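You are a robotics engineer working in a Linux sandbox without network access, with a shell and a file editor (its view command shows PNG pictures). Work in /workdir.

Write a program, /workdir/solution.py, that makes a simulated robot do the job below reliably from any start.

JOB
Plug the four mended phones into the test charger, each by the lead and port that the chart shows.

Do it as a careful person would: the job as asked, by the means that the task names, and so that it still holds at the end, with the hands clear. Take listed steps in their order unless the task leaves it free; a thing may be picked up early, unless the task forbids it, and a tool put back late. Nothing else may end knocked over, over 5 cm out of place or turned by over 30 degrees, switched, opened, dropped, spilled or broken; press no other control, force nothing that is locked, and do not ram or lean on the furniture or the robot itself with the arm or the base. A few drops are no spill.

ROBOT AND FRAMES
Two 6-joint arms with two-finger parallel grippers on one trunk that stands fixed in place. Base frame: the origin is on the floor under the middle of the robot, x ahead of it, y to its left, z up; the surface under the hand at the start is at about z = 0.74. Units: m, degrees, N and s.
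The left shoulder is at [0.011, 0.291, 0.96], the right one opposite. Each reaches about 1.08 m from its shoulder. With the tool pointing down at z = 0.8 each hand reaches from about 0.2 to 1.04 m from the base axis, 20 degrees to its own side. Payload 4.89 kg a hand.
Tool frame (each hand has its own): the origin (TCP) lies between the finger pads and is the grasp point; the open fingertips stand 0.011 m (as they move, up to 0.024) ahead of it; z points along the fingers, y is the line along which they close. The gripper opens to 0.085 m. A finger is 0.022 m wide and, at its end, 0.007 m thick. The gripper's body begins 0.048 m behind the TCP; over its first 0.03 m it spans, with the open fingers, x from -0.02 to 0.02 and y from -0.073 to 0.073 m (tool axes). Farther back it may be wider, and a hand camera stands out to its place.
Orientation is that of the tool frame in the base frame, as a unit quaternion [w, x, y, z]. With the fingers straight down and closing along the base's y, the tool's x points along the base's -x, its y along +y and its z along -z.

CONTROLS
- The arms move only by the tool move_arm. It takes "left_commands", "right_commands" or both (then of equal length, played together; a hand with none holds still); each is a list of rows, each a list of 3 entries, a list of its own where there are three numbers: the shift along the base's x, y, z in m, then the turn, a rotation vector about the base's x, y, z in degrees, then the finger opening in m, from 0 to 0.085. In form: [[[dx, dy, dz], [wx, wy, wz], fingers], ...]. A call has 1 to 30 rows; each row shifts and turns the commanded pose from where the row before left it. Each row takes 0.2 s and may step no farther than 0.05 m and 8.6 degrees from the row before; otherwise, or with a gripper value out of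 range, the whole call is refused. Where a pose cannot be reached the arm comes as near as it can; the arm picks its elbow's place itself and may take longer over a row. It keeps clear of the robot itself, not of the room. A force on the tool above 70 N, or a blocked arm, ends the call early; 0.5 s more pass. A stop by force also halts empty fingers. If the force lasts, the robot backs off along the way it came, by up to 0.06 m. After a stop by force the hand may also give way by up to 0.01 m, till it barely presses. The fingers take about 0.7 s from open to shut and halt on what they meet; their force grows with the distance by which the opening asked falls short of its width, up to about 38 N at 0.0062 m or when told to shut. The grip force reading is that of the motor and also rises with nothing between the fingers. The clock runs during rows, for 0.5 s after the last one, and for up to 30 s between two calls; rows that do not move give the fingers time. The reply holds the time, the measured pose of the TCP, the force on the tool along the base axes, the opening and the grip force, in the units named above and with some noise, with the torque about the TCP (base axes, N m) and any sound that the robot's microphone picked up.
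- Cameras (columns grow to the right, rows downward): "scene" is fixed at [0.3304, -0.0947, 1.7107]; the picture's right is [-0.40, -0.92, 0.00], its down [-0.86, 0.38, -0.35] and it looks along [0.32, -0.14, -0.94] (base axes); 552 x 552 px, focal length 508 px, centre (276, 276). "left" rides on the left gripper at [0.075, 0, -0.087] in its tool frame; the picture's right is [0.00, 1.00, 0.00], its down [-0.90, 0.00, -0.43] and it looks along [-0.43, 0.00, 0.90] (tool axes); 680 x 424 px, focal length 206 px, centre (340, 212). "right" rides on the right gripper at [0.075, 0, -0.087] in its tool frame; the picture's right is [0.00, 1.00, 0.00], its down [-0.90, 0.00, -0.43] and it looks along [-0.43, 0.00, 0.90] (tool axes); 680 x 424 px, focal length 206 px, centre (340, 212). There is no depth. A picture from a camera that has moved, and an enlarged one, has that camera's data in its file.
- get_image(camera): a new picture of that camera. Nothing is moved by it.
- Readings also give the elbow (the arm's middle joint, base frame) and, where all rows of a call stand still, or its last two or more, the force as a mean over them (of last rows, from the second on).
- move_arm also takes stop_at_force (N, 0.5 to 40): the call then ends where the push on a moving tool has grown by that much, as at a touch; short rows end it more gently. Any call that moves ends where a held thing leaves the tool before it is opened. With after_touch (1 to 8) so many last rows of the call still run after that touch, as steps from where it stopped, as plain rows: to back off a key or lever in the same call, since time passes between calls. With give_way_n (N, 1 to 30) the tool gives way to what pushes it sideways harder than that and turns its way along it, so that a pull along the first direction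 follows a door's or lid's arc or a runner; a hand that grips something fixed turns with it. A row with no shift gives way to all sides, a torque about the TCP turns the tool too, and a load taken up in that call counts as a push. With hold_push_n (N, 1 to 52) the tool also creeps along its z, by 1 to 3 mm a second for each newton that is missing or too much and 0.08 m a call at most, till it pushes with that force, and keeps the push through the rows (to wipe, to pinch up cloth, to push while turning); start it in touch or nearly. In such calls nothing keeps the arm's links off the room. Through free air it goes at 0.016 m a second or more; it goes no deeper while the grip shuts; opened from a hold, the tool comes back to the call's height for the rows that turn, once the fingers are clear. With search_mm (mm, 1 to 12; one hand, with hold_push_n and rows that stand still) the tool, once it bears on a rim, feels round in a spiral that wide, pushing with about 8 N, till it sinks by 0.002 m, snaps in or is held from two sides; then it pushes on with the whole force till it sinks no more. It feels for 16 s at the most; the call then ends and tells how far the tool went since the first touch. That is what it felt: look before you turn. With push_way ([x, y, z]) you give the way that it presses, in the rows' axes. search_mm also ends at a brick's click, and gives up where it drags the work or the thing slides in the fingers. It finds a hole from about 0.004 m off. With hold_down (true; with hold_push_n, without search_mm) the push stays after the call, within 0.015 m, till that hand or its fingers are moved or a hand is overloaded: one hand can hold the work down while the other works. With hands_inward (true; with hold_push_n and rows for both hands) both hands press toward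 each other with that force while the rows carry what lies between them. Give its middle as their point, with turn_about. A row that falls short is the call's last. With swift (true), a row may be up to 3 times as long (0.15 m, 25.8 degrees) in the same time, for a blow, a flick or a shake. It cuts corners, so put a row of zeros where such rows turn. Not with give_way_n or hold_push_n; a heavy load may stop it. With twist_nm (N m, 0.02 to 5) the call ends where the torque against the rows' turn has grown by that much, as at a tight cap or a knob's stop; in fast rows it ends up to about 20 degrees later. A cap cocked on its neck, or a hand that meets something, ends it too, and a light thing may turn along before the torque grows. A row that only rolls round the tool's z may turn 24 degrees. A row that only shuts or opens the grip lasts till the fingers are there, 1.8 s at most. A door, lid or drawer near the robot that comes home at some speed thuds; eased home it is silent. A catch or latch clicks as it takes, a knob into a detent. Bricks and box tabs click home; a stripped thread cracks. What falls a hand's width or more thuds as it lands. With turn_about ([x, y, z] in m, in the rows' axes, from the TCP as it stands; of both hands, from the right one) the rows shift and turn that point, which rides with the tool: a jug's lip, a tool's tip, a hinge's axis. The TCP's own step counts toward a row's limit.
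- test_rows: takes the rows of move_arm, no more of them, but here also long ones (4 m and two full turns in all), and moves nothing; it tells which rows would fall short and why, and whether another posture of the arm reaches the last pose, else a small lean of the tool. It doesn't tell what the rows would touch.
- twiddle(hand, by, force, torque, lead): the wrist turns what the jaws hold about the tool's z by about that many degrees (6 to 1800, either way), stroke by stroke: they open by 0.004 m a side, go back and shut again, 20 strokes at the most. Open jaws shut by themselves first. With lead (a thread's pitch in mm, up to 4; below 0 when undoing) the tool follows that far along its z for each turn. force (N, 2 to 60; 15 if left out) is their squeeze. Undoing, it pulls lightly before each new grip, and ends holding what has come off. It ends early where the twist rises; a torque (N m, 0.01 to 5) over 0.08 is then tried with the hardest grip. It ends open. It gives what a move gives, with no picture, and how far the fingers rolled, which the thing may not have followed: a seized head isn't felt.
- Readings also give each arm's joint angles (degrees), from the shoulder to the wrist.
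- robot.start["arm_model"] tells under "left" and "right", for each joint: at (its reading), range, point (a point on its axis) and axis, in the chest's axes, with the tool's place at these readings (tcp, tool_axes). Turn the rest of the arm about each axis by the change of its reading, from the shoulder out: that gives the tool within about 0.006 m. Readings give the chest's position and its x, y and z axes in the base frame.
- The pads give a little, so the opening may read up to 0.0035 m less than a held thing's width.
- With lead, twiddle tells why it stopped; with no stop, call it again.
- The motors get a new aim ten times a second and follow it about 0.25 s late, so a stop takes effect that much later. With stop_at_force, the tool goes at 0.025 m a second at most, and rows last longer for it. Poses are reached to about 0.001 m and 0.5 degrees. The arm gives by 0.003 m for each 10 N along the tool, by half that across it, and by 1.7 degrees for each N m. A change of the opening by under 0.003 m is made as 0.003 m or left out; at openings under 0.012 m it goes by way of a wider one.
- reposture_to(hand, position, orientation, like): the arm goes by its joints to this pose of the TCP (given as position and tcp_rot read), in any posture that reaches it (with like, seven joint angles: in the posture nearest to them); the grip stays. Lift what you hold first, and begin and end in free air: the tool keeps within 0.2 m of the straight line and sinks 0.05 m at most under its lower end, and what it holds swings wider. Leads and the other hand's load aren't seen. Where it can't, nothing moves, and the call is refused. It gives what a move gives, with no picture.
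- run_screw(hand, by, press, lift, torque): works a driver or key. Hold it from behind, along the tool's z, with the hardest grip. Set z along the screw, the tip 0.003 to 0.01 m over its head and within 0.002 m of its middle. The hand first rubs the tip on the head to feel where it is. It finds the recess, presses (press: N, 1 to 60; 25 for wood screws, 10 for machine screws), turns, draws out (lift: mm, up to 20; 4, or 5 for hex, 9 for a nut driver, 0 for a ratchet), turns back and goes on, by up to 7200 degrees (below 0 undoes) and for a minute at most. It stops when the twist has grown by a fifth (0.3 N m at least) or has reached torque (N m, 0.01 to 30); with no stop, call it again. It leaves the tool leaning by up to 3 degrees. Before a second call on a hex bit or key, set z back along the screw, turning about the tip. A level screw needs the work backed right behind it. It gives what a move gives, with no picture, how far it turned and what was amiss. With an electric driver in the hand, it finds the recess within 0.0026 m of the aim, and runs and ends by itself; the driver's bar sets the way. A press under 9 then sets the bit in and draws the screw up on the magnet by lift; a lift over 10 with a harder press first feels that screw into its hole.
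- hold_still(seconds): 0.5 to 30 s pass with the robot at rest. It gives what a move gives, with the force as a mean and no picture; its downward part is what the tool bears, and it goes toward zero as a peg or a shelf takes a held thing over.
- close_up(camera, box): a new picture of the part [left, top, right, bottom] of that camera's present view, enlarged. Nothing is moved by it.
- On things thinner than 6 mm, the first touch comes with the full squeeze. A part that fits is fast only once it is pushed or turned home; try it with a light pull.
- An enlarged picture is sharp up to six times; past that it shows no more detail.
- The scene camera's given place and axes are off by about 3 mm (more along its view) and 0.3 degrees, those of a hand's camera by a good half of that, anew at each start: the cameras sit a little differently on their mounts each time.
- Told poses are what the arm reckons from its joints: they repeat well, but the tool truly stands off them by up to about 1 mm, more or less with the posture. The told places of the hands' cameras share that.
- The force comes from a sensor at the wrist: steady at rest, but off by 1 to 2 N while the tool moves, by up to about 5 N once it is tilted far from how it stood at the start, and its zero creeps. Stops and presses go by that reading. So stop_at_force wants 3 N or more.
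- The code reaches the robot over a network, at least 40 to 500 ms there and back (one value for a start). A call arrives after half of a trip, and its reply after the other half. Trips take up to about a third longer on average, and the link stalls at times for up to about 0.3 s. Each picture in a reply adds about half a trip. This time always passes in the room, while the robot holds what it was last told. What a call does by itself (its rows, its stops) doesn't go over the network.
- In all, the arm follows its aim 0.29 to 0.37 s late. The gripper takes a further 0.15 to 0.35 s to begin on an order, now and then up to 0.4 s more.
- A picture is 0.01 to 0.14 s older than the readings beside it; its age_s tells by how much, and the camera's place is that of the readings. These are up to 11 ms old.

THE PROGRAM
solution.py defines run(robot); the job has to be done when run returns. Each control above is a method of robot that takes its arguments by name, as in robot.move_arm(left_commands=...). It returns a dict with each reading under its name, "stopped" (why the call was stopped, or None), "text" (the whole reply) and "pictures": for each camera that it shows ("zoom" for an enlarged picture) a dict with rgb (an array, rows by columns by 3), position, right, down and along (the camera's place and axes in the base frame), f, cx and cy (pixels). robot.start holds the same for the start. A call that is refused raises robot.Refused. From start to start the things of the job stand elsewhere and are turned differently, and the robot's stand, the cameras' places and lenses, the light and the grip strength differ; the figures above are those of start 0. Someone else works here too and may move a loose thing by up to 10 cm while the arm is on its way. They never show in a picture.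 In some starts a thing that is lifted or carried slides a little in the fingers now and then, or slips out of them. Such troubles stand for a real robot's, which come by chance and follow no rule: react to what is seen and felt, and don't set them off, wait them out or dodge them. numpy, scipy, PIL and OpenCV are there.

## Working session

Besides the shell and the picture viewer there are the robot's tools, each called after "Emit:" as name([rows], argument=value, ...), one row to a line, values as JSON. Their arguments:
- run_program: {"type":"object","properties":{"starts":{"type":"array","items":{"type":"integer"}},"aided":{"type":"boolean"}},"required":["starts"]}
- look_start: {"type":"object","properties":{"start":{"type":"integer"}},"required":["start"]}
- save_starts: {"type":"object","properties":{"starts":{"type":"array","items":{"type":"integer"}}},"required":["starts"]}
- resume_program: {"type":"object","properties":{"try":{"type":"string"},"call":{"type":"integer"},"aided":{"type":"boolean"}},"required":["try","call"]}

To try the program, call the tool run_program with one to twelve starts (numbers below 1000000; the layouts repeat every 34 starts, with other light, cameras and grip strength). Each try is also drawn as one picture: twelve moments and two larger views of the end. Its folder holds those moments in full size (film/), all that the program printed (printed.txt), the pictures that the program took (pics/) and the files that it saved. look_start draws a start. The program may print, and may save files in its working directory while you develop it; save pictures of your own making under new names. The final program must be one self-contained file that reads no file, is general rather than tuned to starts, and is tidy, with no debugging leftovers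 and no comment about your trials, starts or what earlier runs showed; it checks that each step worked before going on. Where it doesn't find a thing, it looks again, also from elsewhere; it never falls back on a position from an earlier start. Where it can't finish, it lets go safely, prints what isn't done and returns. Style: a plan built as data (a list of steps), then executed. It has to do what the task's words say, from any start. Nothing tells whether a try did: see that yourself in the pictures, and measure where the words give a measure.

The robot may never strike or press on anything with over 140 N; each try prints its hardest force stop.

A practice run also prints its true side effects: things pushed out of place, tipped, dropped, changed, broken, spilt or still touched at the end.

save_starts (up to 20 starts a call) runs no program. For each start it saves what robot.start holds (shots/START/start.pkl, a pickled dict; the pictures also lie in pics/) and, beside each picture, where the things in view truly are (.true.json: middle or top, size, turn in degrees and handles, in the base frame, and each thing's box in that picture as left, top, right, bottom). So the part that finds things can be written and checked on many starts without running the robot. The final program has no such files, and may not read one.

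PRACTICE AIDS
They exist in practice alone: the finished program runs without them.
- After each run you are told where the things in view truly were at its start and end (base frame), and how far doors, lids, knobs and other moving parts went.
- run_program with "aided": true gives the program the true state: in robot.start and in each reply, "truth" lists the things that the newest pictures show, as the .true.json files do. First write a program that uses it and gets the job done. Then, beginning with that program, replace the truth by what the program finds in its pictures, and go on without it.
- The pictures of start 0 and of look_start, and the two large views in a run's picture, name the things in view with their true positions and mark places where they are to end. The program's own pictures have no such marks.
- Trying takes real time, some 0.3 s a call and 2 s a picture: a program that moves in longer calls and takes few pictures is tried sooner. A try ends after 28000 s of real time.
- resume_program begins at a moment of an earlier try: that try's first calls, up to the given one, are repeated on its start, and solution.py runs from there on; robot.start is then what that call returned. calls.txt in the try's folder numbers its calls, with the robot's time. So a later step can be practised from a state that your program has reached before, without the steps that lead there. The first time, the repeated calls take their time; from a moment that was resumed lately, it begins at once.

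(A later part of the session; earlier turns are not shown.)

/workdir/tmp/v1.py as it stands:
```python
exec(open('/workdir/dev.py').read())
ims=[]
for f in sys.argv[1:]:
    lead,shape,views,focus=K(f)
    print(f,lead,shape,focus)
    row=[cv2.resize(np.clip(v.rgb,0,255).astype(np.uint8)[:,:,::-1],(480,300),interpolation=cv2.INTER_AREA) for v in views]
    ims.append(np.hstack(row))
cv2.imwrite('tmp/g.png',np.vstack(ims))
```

View /workdir/tmp/g1.png

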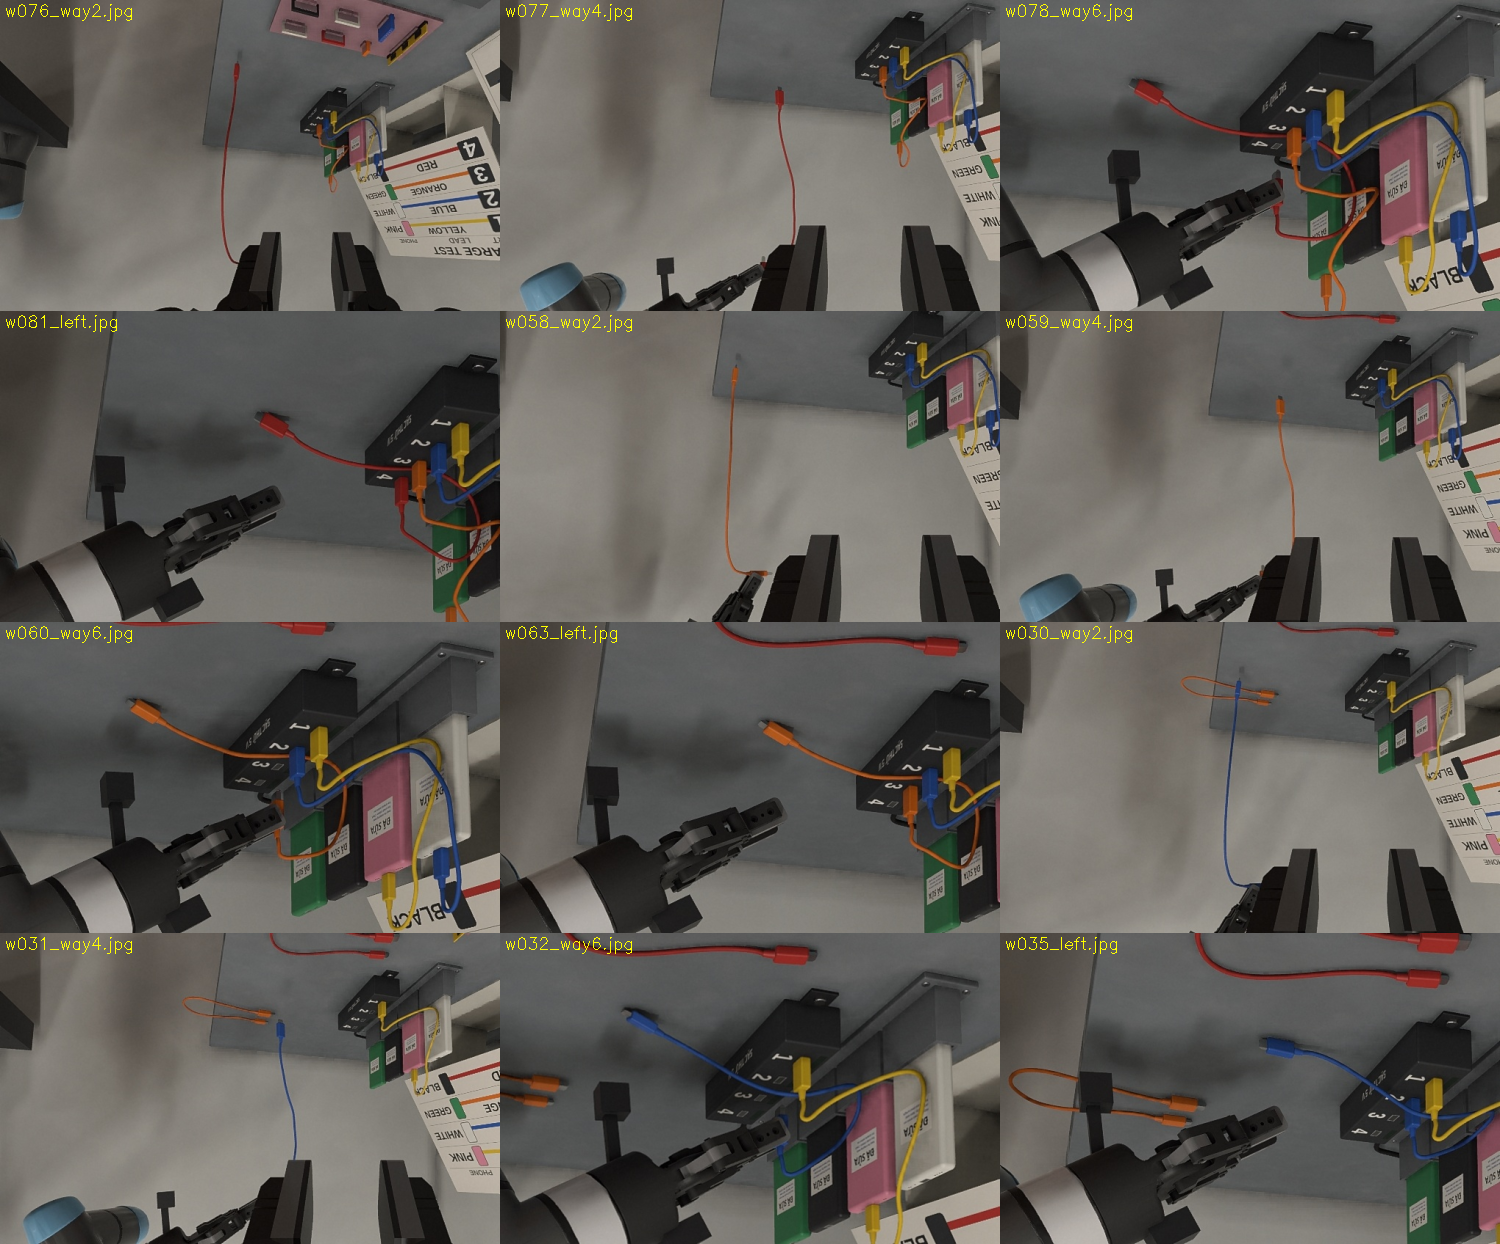

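View /workdir/tmp/g.png

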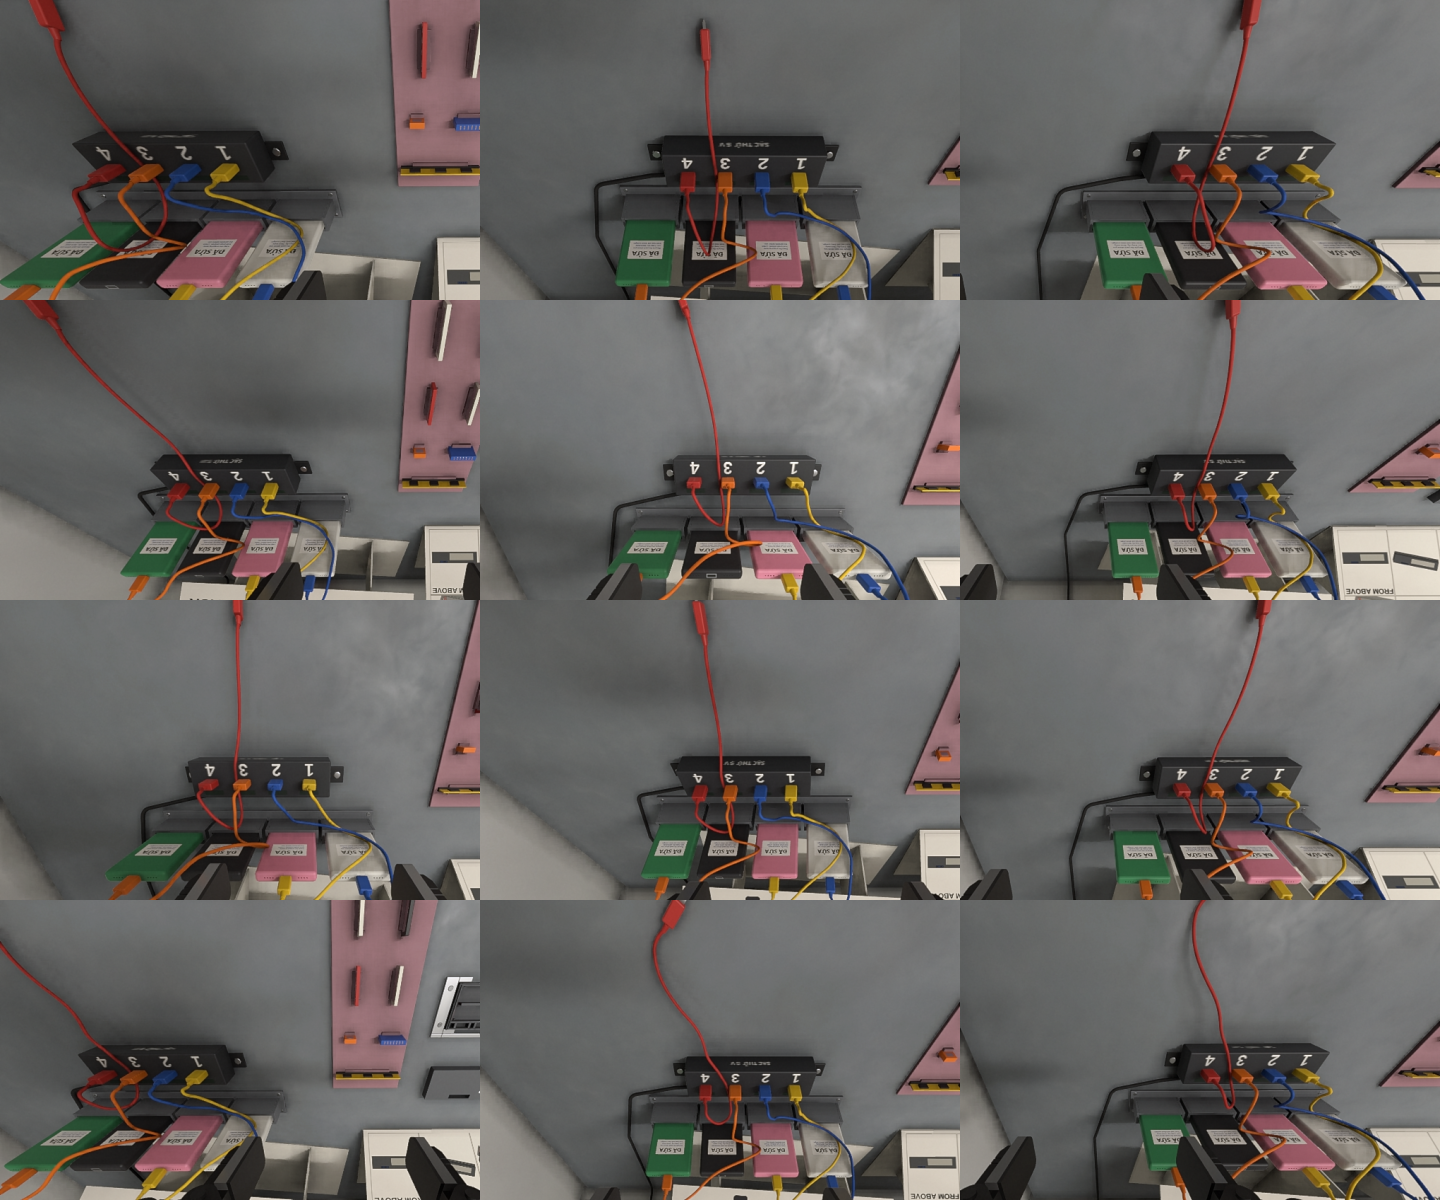

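```bash
cd /workdir && for s in 75 76 23 24 25 26; do echo "=== $s"; awk '/^STEP/{p=($0 ~ /phone/)} p' runs/031_start$s/log.txt | grep -E "STEP|spot 0.[012]|lay_pose|closed" | cut -c1-120; done; grep -E "push" runs/031_start*/log.txt | awk '{print $1,$NF,$(NF-1)}' | sort | uniq -c | sort -k2 | awk '{a[$2]+=$1; if($4=="snap")b[$2]+=$1} END{for(k in a)print k,a[k],b[k]}'
```

```text
=== 75
STEP the orange lead into the green phone 0 (163.9, 9, 92)
  spot 0.08 1.0 slim p[ 0.7142 -0.3146  0.7473] head -161 pitch -18 roll 3
  closed 0.0131 [ 0.3 -0.2  0.5]
STEP the red lead into the black phone 0 (364.4, 18, 178)
  spot 0.1 1.0 slim p[ 0.6934 -0.2641  0.7485] head -172 pitch -25 roll 1
  spot 0.1 1.0 slim p[ 0.6934 -0.2639  0.7488] head -171 pitch -25 roll 1
  closed 0.0127 [0.1 0.7 0.2]
STEP the yellow lead into the pink phone 0 (563.3, 29, 270)
  spot 0.13 1.0 slim p[ 0.7179 -0.155   0.7481] head -169 pitch -21 roll 4
  spot 0.12 1.0 slim p[ 0.7178 -0.1548  0.7482] head -169 pitch -20 roll -1
  closed 0.0131 [0.6 0.2 0.2]
STEP the blue lead into the white phone 0 (762.1, 37, 362)
  spot 0.1 1.0 slim p[ 0.6986 -0.1814  0.748 ] head 172 pitch -19 roll -3
  spot 0.1 1.0 slim p[ 0.6986 -0.1811  0.7476] head 173 pitch -19 roll -1
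  closed 0.0127 [-0.3  0.   0.2]
=== 76
STEP the blue lead into the white phone 0 (186.7, 8, 92)
  spot 0.08 1.0 slim p[ 0.6979 -0.0837  0.7436] head -172 pitch -0 roll 1
  closed 0.0133 [ 0.4 -0.1  0. ]
STEP the yellow lead into the pink phone 0 (385.7, 16, 173)
  spot 0.14 1.0 slim p[ 0.6951 -0.1329  0.7465] head 167 pitch -15 roll 1
  spot 0.13 1.0 slim p[ 0.6952 -0.1328  0.7463] head 167 pitch -14 roll 1
  closed 0.0133 [-0.  -0.1  0.3]
STEP the red lead into the black phone 0 (605.5, 25, 259)
  spot 0.09 1.0 slim p[ 0.6986 -0.2169  0.7471] head -172 pitch -18 roll 2
  spot 0.09 1.0 slim p[ 0.6985 -0.2168  0.747 ] head -172 pitch -18 roll 2
  closed 0.0133 [ 0.3  1.  -0.1]
STEP the orange lead into the green phone 0 (827.9, 36, 352)
  spot 0.1 1.0 slim p[ 0.6987 -0.177   0.7474] head 172 pitch -20 roll -2
  spot 0.1 1.0 slim p[ 0.6987 -0.1765  0.7471] head 172 pitch -20 roll -0
  closed 0.0133 [-0.3  0.3  0.3]
=== 23
STEP the yellow lead into the pink phone 0 (336.1, 19, 153)
  spot 0.13 1.0 slim p[ 0.6792 -0.1069  0.7433] head -159 pitch 0 roll -2
  closed 0.0132 [0.6 0.2 0.6]
STEP the blue lead into the white phone 0 (545.1, 26, 241)
  spot 0.08 1.0 slim p[ 0.7025 -0.1385  0.7471] head 176 pitch -2 roll -78
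  closed 0.008 [ 0.7 -0.  -0.1]
  lay_pose [-0.184 -0.027 -0.036] -145 -52
STEP the blue lead into the white phone 1 (598.0, 28, 269)
  spot 0.1 1.0 slim p[ 0.6565 -0.1751  0.7461] head -171 pitch 0 roll -90
  closed 0.008 [ 0.  -0.6  0.7]
  lay_pose [-0.184  0.071 -0.036] -145 -52
STEP the blue lead into the white phone 2 (649.3, 31, 297)
  spot 0.1 1.0 slim p[ 0.6483 -0.08    0.747 ] head 160 pitch 1 roll -88
  spot 0.09 1.0 slim p[ 0.6482 -0.0801  0.7464] head 160 pitch 0 roll -89
  closed 0.008 [0.1 0.  0.1]
  lay_pose [-0.189  0.005 -0.036] 125 -52
STEP the blue lead into the white phone 3 (708.1, 34, 331)
  spot 0.07 1.0 slim p[ 0.6584 -0.1464  0.7457] head 165 pitch 0 roll 13
  closed 0.0132 [ 0.9 -0.4 -0.4]
STEP the orange lead into the green phone 0 (918.5, 44, 419)
  spot 0.08 1.0 slim p[ 0.6974 -0.1734  0.7472] head 170 pitch -20 roll 1
  spot 0.09 1.0 slim p[ 0.6968 -0.1736  0.7472] head 170 pitch -19 roll -1
  closed 0.0132 [0.4 0.  0.5]
STEP the red lead into the black phone 0 (1146.2, 56, 511)
  spot 0.12 1.0 slim p[ 0.6934 -0.2049  0.7506] head -175 pitch -26 roll -89
  spot 0.11 1.0 slim p[ 0.6926 -0.205   0.7503] head -177 pitch -25 roll -90
  closed 0.008 [0.3 0.  0.4]
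  lay_pose [-0.189 -0.083 -0.036] -130 -52
STEP the red lead into the black phone 1 (1210.3, 61, 545)
  spot 0.12 1.0 slim p[ 0.6352 -0.2372  0.7504] head -157 pitch -24 roll -88
  spot 0.11 1.0 slim p[ 0.6339 -0.2376  0.7501] head -159 pitch -22 roll 88
  closed 0.008 [0.3 0.4 0.3]
  lay_pose [-0.184 -0.017 -0.036] -145 -52
STEP the red lead into the black phone 2 (1269.9, 65, 579)
  spot 0.12 1.0 slim p[ 0.6357 -0.1761  0.7501] head -179 pitch -24 roll -89
  spot 0.1 1.0 slim p[ 0.6351 -0.1762  0.7501] head -180 pitch -22 roll -89
  closed 0.008 [ 0.1 -0.5  0.5]
  lay_pose [-0.189 -0.083 -0.036] 125 -52
STEP the red lead into the black phone 3 (1329.1, 69, 613)
=== 24
STEP the orange lead into the green phone 0 (181.7, 8, 92)
  spot 0.11 1.0 slim p[ 0.6149 -0.2635  0.7466] head -163 pitch -17 roll 0
  closed 0.0133 [ 0.4 -0.1 -0.4]
STEP the red lead into the black phone 0 (401.9, 15, 183)
  spot 0.11 1.0 slim p[ 0.5948 -0.2261  0.7494] head -163 pitch -20 roll -90
  spot 0.12 1.0 slim p[ 0.5939 -0.2267  0.7493] head -164 pitch -19 roll -90
  closed 0.013 [0.5 0.5 0.1]
  lay_pose [-0.189 -0.083 -0.036] 140 0
STEP the red lead into the black phone 1 (461.7, 19, 217)
  spot 0.1 1.0 slim p[ 0.6013 -0.2608  0.7447] head -131 pitch -3 roll 7
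  spot 0.11 1.0 slim p[ 0.6012 -0.2608  0.7449] head -131 pitch -4 roll 7
  closed 0.0133 [-0.3 -0.7 -0.1]
STEP the blue lead into the white phone 0 (717.1, 28, 336)
  spot 0.1 1.0 slim p[ 0.6012 -0.1764  0.745 ] head -143 pitch -8 roll 0
  closed 0.0133 [ 0.7  0.3 -1.4]
STEP the yellow lead into the pink phone 0 (1106.4, 59, 505)
  spot 0.14 1.0 slim p[ 0.598  -0.1371  0.7462] head 179 pitch -14 roll 0
  spot 0.14 1.0 slim p[ 0.5968 -0.1375  0.7458] head 178 pitch -12 roll 2
  closed 0.0133 [ 0.8 -0.2  0.6]
=== 25
STEP the yellow lead into the pink phone 0 (190.1, 13, 98)
  spot 0.17 1.0 slim p[ 0.6437 -0.0737  0.7482] head -176 pitch -9 roll 4
  spot 0.15 1.0 slim p[ 0.6435 -0.0743  0.748 ] head -175 pitch -9 roll 87
  closed 0.0082 [0.1 0.1 0.2]
  lay_pose [-0.184  0.017 -0.036] -145 -52
STEP the yellow lead into the pink phone 1 (252.1, 16, 132)
  spot 0.15 1.0 slim p[ 0.5962 -0.1489  0.7439] head -150 pitch 0 roll 5
  closed 0.0133 [-0.2  0.7  0.2]
STEP the blue lead into the white phone 0 (444.4, 22, 213)
  spot 0.11 1.0 slim p[ 0.652  -0.1428  0.7481] head 179 pitch -4 roll -76
  closed 0.0082 [ 0.7  0.1 -0.8]
  lay_pose [-0.184 -0.027 -0.036] -145 -52
STEP the blue lead into the white phone 1 (495.6, 24, 241)
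  spot 0.11 1.0 slim p[ 0.6085 -0.1773  0.7466] head -170 pitch -0 roll -88
  spot 0.1 1.0 slim p[ 0.6085 -0.1776  0.7465] head -171 pitch -0 roll -90
  closed 0.0082 [ 0.4 -0.2  0.2]
  lay_pose [-0.184  0.071 -0.036] -145 -52
STEP the blue lead into the white phone 2 (555.8, 27, 275)
  spot 0.11 1.0 slim p[ 0.6022 -0.0847  0.7479] head 157 pitch 1 roll 81
  spot 0.12 1.0 slim p[ 0.602  -0.0848  0.7477] head 157 pitch 0 roll 80
  closed 0.0082 [ 0.1  0.3 -0.4]
  lay_pose [-0.189  0.005 -0.036] 125 -52
STEP the blue lead into the white phone 3 (613.6, 30, 309)
  spot 0.09 1.0 slim p[ 0.6094 -0.1444  0.7458] head 162 pitch -0 roll 8
  closed 0.0137 [ 1.3  0.8 -1.8]
STEP the orange lead into the green phone 0 (814.9, 37, 391)
  spot 0.09 1.0 slim p[ 0.6594 -0.2172  0.7473] head -172 pitch -18 roll 6
  closed 0.0133 [-0.2  0.1  0.4]
STEP the red lead into the black phone 0 (1028.8, 48, 478)
  spot 0.09 1.0 slim p[ 0.6431 -0.2205  0.7476] head 171 pitch -19 roll 0
  spot 0.09 1.0 slim p[ 0.6428 -0.2207  0.7477] head 171 pitch -19 roll 3
  closed 0.0133 [-0.3 -0.7  0.1]
=== 26
STEP the yellow lead into the pink phone 0 (222.5, 11, 98)
  spot 0.17 1.0 slim p[ 0.6943 -0.1428  0.7482] head 176 pitch -10 roll -88
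  spot 0.13 1.0 slim p[ 0.6932 -0.1429  0.7481] head 176 pitch -10 roll -87
  closed 0.008 [ 0.2 -0.1  0.1]
  lay_pose [-0.184  0.017 -0.036] -145 -52
STEP the yellow lead into the pink phone 1 (296.6, 14, 132)
  spot 0.13 1.0 slim p[ 0.6474 -0.2486  0.7444] head -151 pitch -2 roll 6
  closed 0.0132 [-0.1 -0.1  0.2]
STEP the blue lead into the white phone 0 (515.7, 20, 213)
  spot 0.09 1.0 slim p[ 0.6976 -0.2314  0.7473] head 172 pitch -19 roll -0
  spot 0.09 1.0 slim p[ 0.6974 -0.2316  0.7472] head 172 pitch -19 roll 1
  closed 0.0132 [-0.2 -0.4  0.4]
STEP the orange lead into the green phone 0 (874.6, 36, 349)
  spot 0.08 1.0 slim p[ 0.688  -0.247   0.7447] head 178 pitch -5 roll 0
  spot 0.08 1.0 slim p[ 0.6879 -0.247   0.7444] head 178 pitch -5 roll 1
  closed 0.0127 [ 0.  -0.5  0.2]
STEP the red lead into the black phone 0 (1128.5, 48, 442)
  spot 0.08 1.0 slim p[ 0.6967 -0.3195  0.7474] head 172 pitch -20 roll 1
  spot 0.08 1.0 slim p[ 0.6962 -0.3194  0.7474] head 171 pitch -20 roll 3
  closed 0.0127 [ 1.1 -0.9  0.4]
runs/031_start26/log.txt: 10 8
runs/031_start25/log.txt: 10 8
runs/031_start24/log.txt: 24 8
runs/031_start76/log.txt: 8 8
runs/031_start75/log.txt: 10 8
runs/031_start23/log.txt: 10 7
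```

```bash
cd /workdir && python3 - <<'E'
import glob,re
fs=[]
for s in (75,76,23,24,25,26):
    ws=sorted(glob.glob(f'runs/031_start{s}/w*.jpg'))
    for a,b in zip(ws,ws[1:]):
        if 'way6' in a and 'left' in b: fs.append(b)
import cv2,numpy as np
n=4; ims=[]
for f in fs:
    im=cv2.resize(cv2.imread(f),(375,234),interpolation=cv2.INTER_AREA); cv2.putText(im,f[9:-9],(4,16),0,0.55,(0,255,255),1); ims.append(im)
while len(ims)%n: ims.append(ims[0]*0)
cv2.imwrite('tmp/g.png',np.vstack([np.hstack(ims[i:i+n]) for i in range(0,len(ims),n)]))
E
```

```text
(no output)
```

View /workdir/tmp/g.png

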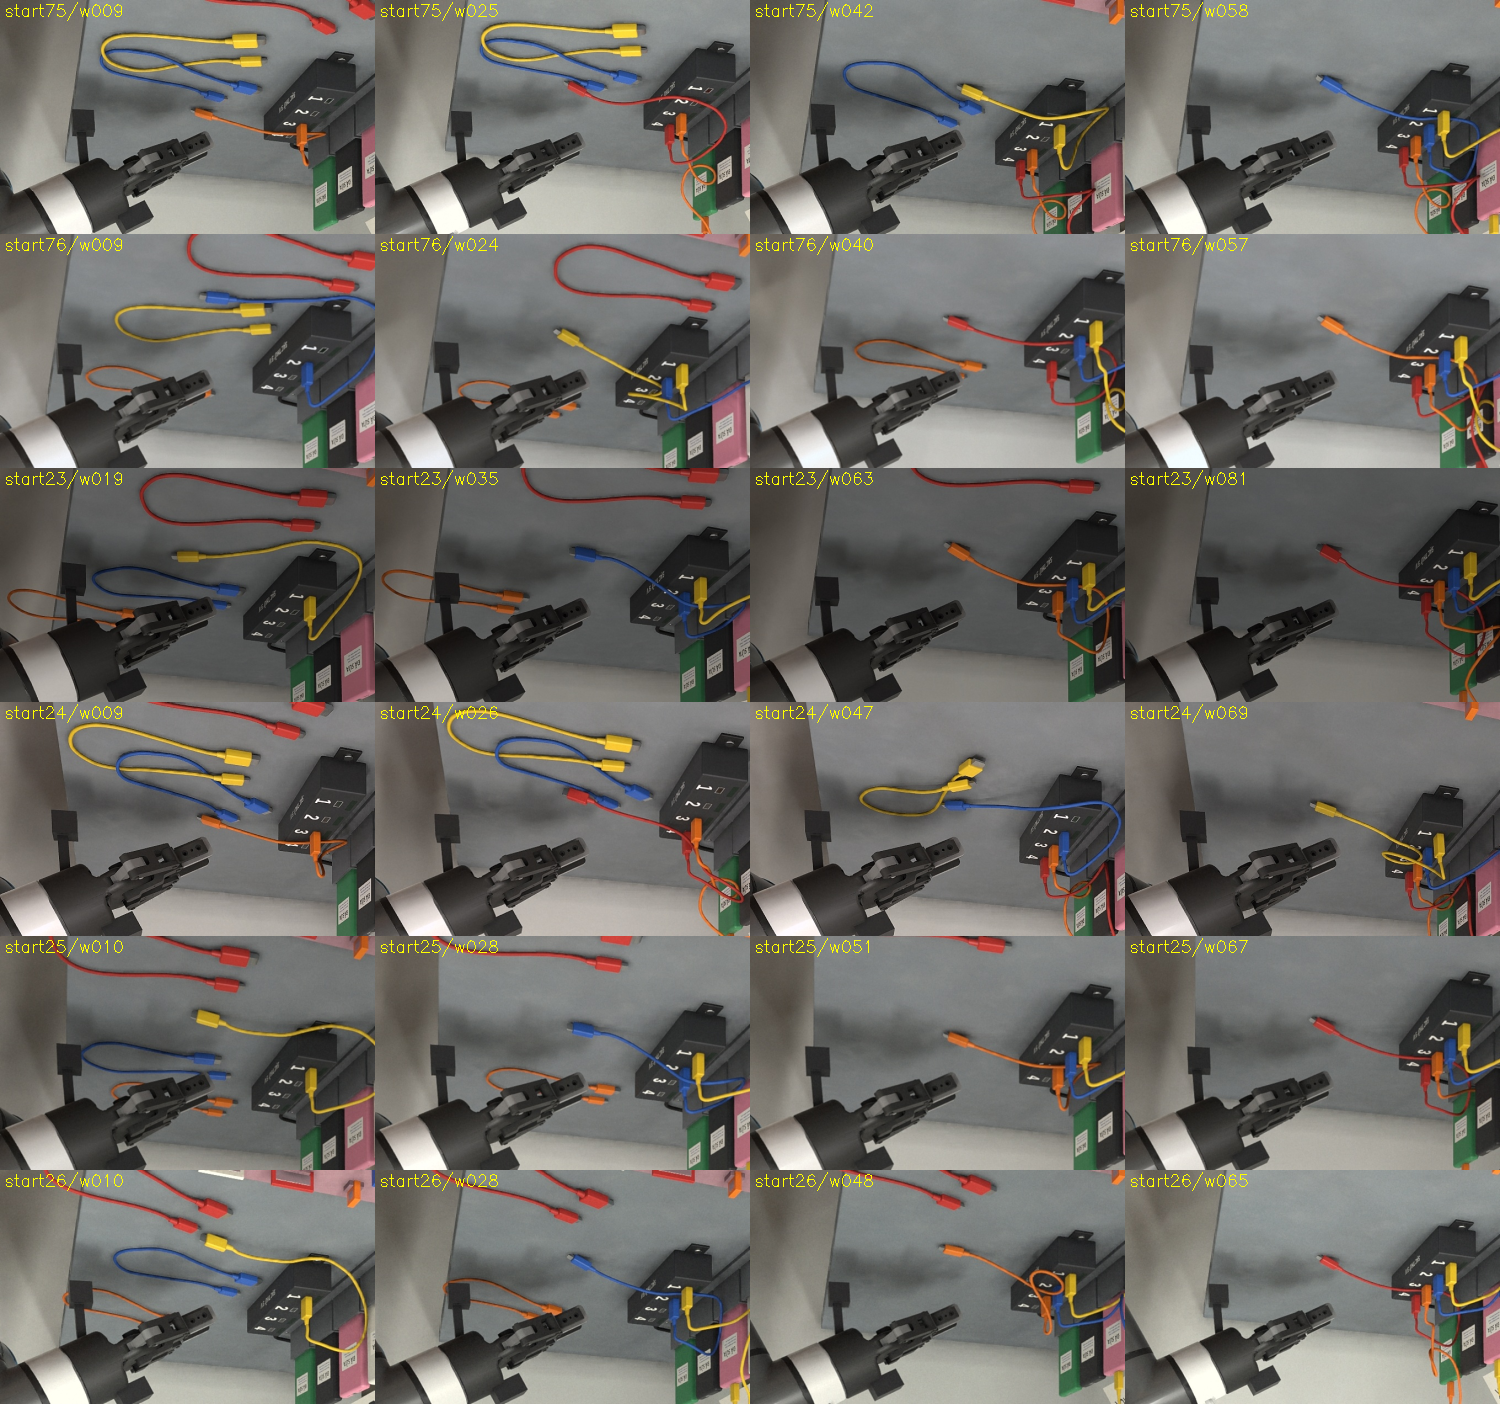

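```bash
cd /workdir && ls runs/031_start24 | grep -E "^s0(3[0-9])"; python3 - <<'E'
import cv2,numpy as np,glob
fs=sorted(glob.glob('runs/031_start24/s03[3-9]_inspect.png'))
cv2.imwrite('tmp/g1.png',np.hstack([cv2.imread(f) for f in fs]))
E
python3 tmp/v1.py runs/031_start24/k034_inspect.pkl runs/031_start24/k036_inspect.pkl 2>&1 | tail -2; grep -h "inspect \[" runs/031_start*/log.txt | cut -c1-60
```

```text
s032_survey.png
s033_hover.png
s035_inspect.png
s037_inspect.png
    ^^^^^^^^^^^^^^^^^^^^^^
ValueError: too many values to unpack (expected 4)
  inspect [0.04 0.1 ] [ 1.6  0.6 -0.9] [ 0.1 10.2 -0. ] wide
  inspect [0.07 0.16] [1.2 0.5 0.1] [-0.3 -0.1  0. ] wide p[
  inspect [0.09 0.46] [-0.   0.4  0.7] [ 0.1  0.1 -0. ] slim
  inspect [0.11 0.07] [ 0.9  0.8 -0.8] [-0. -0. -0.] wide p[
  inspect [0.1  0.22] [0.  0.3 1.4] [-0.1  0.  -0. ] slim p[
  inspect [0.09 0.1 ] [ 1.   0.4 -0.7] [-0.1  0.  -0. ] wide
  inspect [0.05 0.43] [ 0.4  0.5 -0.2] [0. 0. 0.] slim p[ 0.
  inspect [0.06 0.1 ] [ 0.5  0.6 -0.8] [-0.2 -0.  -0. ] wide
  inspect [0.05 0.12] [ 0.1  0.1 -0.7] [ 0. -0. -0.] wide p[
  inspect [0.06 0.31] [ 0.6 -0.1 -1.3] [-0.5  0.   0. ] slim
  inspect [0.06 0.33] [-3.7  0.  -0.1] [0.1 0.  0. ] slim p[
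  inspect [0.08 0.21] [-0.2 -0.3 -0.4] [0.1 0.1 0. ] wide p[
  inspect [0.05 0.55] [0.4 0.2 2.8] [-0.   0.1 -0. ] slim p[
  inspect [0.05 0.39] [-0.3  0.   0.5] [ 0.  0. -0.] slim p[
  inspect [0.05 0.11] [-0.1  0.3  0.6] [0.1 0.1 0. ] wide p[
  inspect [0.14 0.5 ] [-0.1  0.1 -0.5] [-0.1  0.1 -0. ] slim
  inspect [0.04 0.18] [-0.   0.3  0.4] [ 0.1  0.1 -0. ] wide
  inspect [0.07 0.38] [ 0.8 -0.2 -0.7] [-0.1  0.  -0. ] slim
  inspect [0.05 0.1 ] [-0.3 -0.1  0.8] [ 0.1 -0.   0. ] wide
  inspect [0.07 0.3 ] [-0.2 -0.9  0.4] [-0.2 -0.  -0. ] slim
  inspect [0.11 0.1 ] [ 0.3 -0.6  0.3] [-0.1 -0.   0. ] wide
  inspect [0.13 0.17] [ 0.4 -0.8  1.1] [-0.4 -0.  -0. ] slim
  inspect [0.06 0.12] [ 0.6 -0.5  0.8] [ 0.1 -0.  -0. ] wide
  inspect [0.11 0.29] [-0.2 -1.1  0.3] [0.1 0.1 0. ] slim p[
  inspect [0.08 0.1 ] [-0.6 -0.4 -0.4] [ 0. -0. -0.] wide p[
  inspect [0.13 0.35] [-0.7 -0.9  1.5] [-0.7  0.   0. ] slim
  inspect [0.04 0.09] [ 1.3  0.1 -0.5] [-0.1 -0.1  0. ] wide
  inspect [0.05 0.59] [ 0.1 -0.   0. ] [-0.2 -0.  -0. ] slim
  inspect [0.06 0.09] [ 1.2 -0.2 -0.2] [-0.1  0.   0. ] wide
  inspect [0.11 0.32] [-0.6  0.6 -0.2] [-0.2  0.  -0. ] slim
  inspect [0.05 0.15] [ 1.1 -0.2 -1.2] [-0.2 -0.   0. ] wide
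  inspect [0.05 0.64] [-0.   0.1 -0.5] [-0.2  0.   0. ] slim
  inspect [0.09 0.05] [ 1.5 -0.2 -1.3] [-0.1 -0.  -0. ] wide
  inspect [0.04 0.68] [-0.1 -0.   0.2] [-0.1  0.1 -0. ] slim
  inspect [0.05 0.15] [ 0.5  0.  -0.5] [0.1 0.1 0. ] wide p[
  inspect [0.05 0.42] [-0.2  0.4 -0.2] [ 0. -0.  0.] slim p[
  inspect [0.05 0.13] [ 0.7 -0.1 -1.2] [-0.1  0.1 -0. ] wide
  inspect [0.05 0.48] [-0.3  0.2  0. ] [-0.  0.  0.] slim p[
  inspect [0.04 0.09] [ 1.1  0.1 -0.4] [ 0.1 -0.  -0. ] wide
  inspect [0.05 0.27] [ 0.   0.2 -0. ] [ 0. -0.  0.] slim p[
  inspect [0.09 0.12] [ 1.1 -0.  -0.1] [-0.1  0.  -0. ] wide
  inspect [0.1  0.36] [ 0.1  0.6 -0.4] [0.4 0.1 0. ] slim p[
  inspect [0.05 0.09] [ 0.8 -0.5 -0.8] [-0.1 -0.   0. ] wide
  inspect [0.11 0.2 ] [ 0.4  0.1 -0.7] [-0.   0.1 -0. ] slim
  inspect [0.04 0.09] [ 0.7 -0.4 -1.1] [-0. -0. -0.] wide p[
  inspect [0.08 0.6 ] [-0.  -0.1 -0.4] [-0.1  0.  -0. ] slim
  inspect [0.05 0.1 ] [ 0.5 -0.5 -1.6] [-0.3 -0.  -0. ] wide
  inspect [0.05 0.56] [ 0.1 -0.1  0.2] [-0.1  0.  -0. ] slim
  inspect [0.11 0.07] [ 0.2 -0.5 -1. ] [-0.2  0.  -0. ] wide
  inspect [0.05 0.52] [ 0.  -0.4 -0.2] [-0.1  0.  -0. ] slim
```

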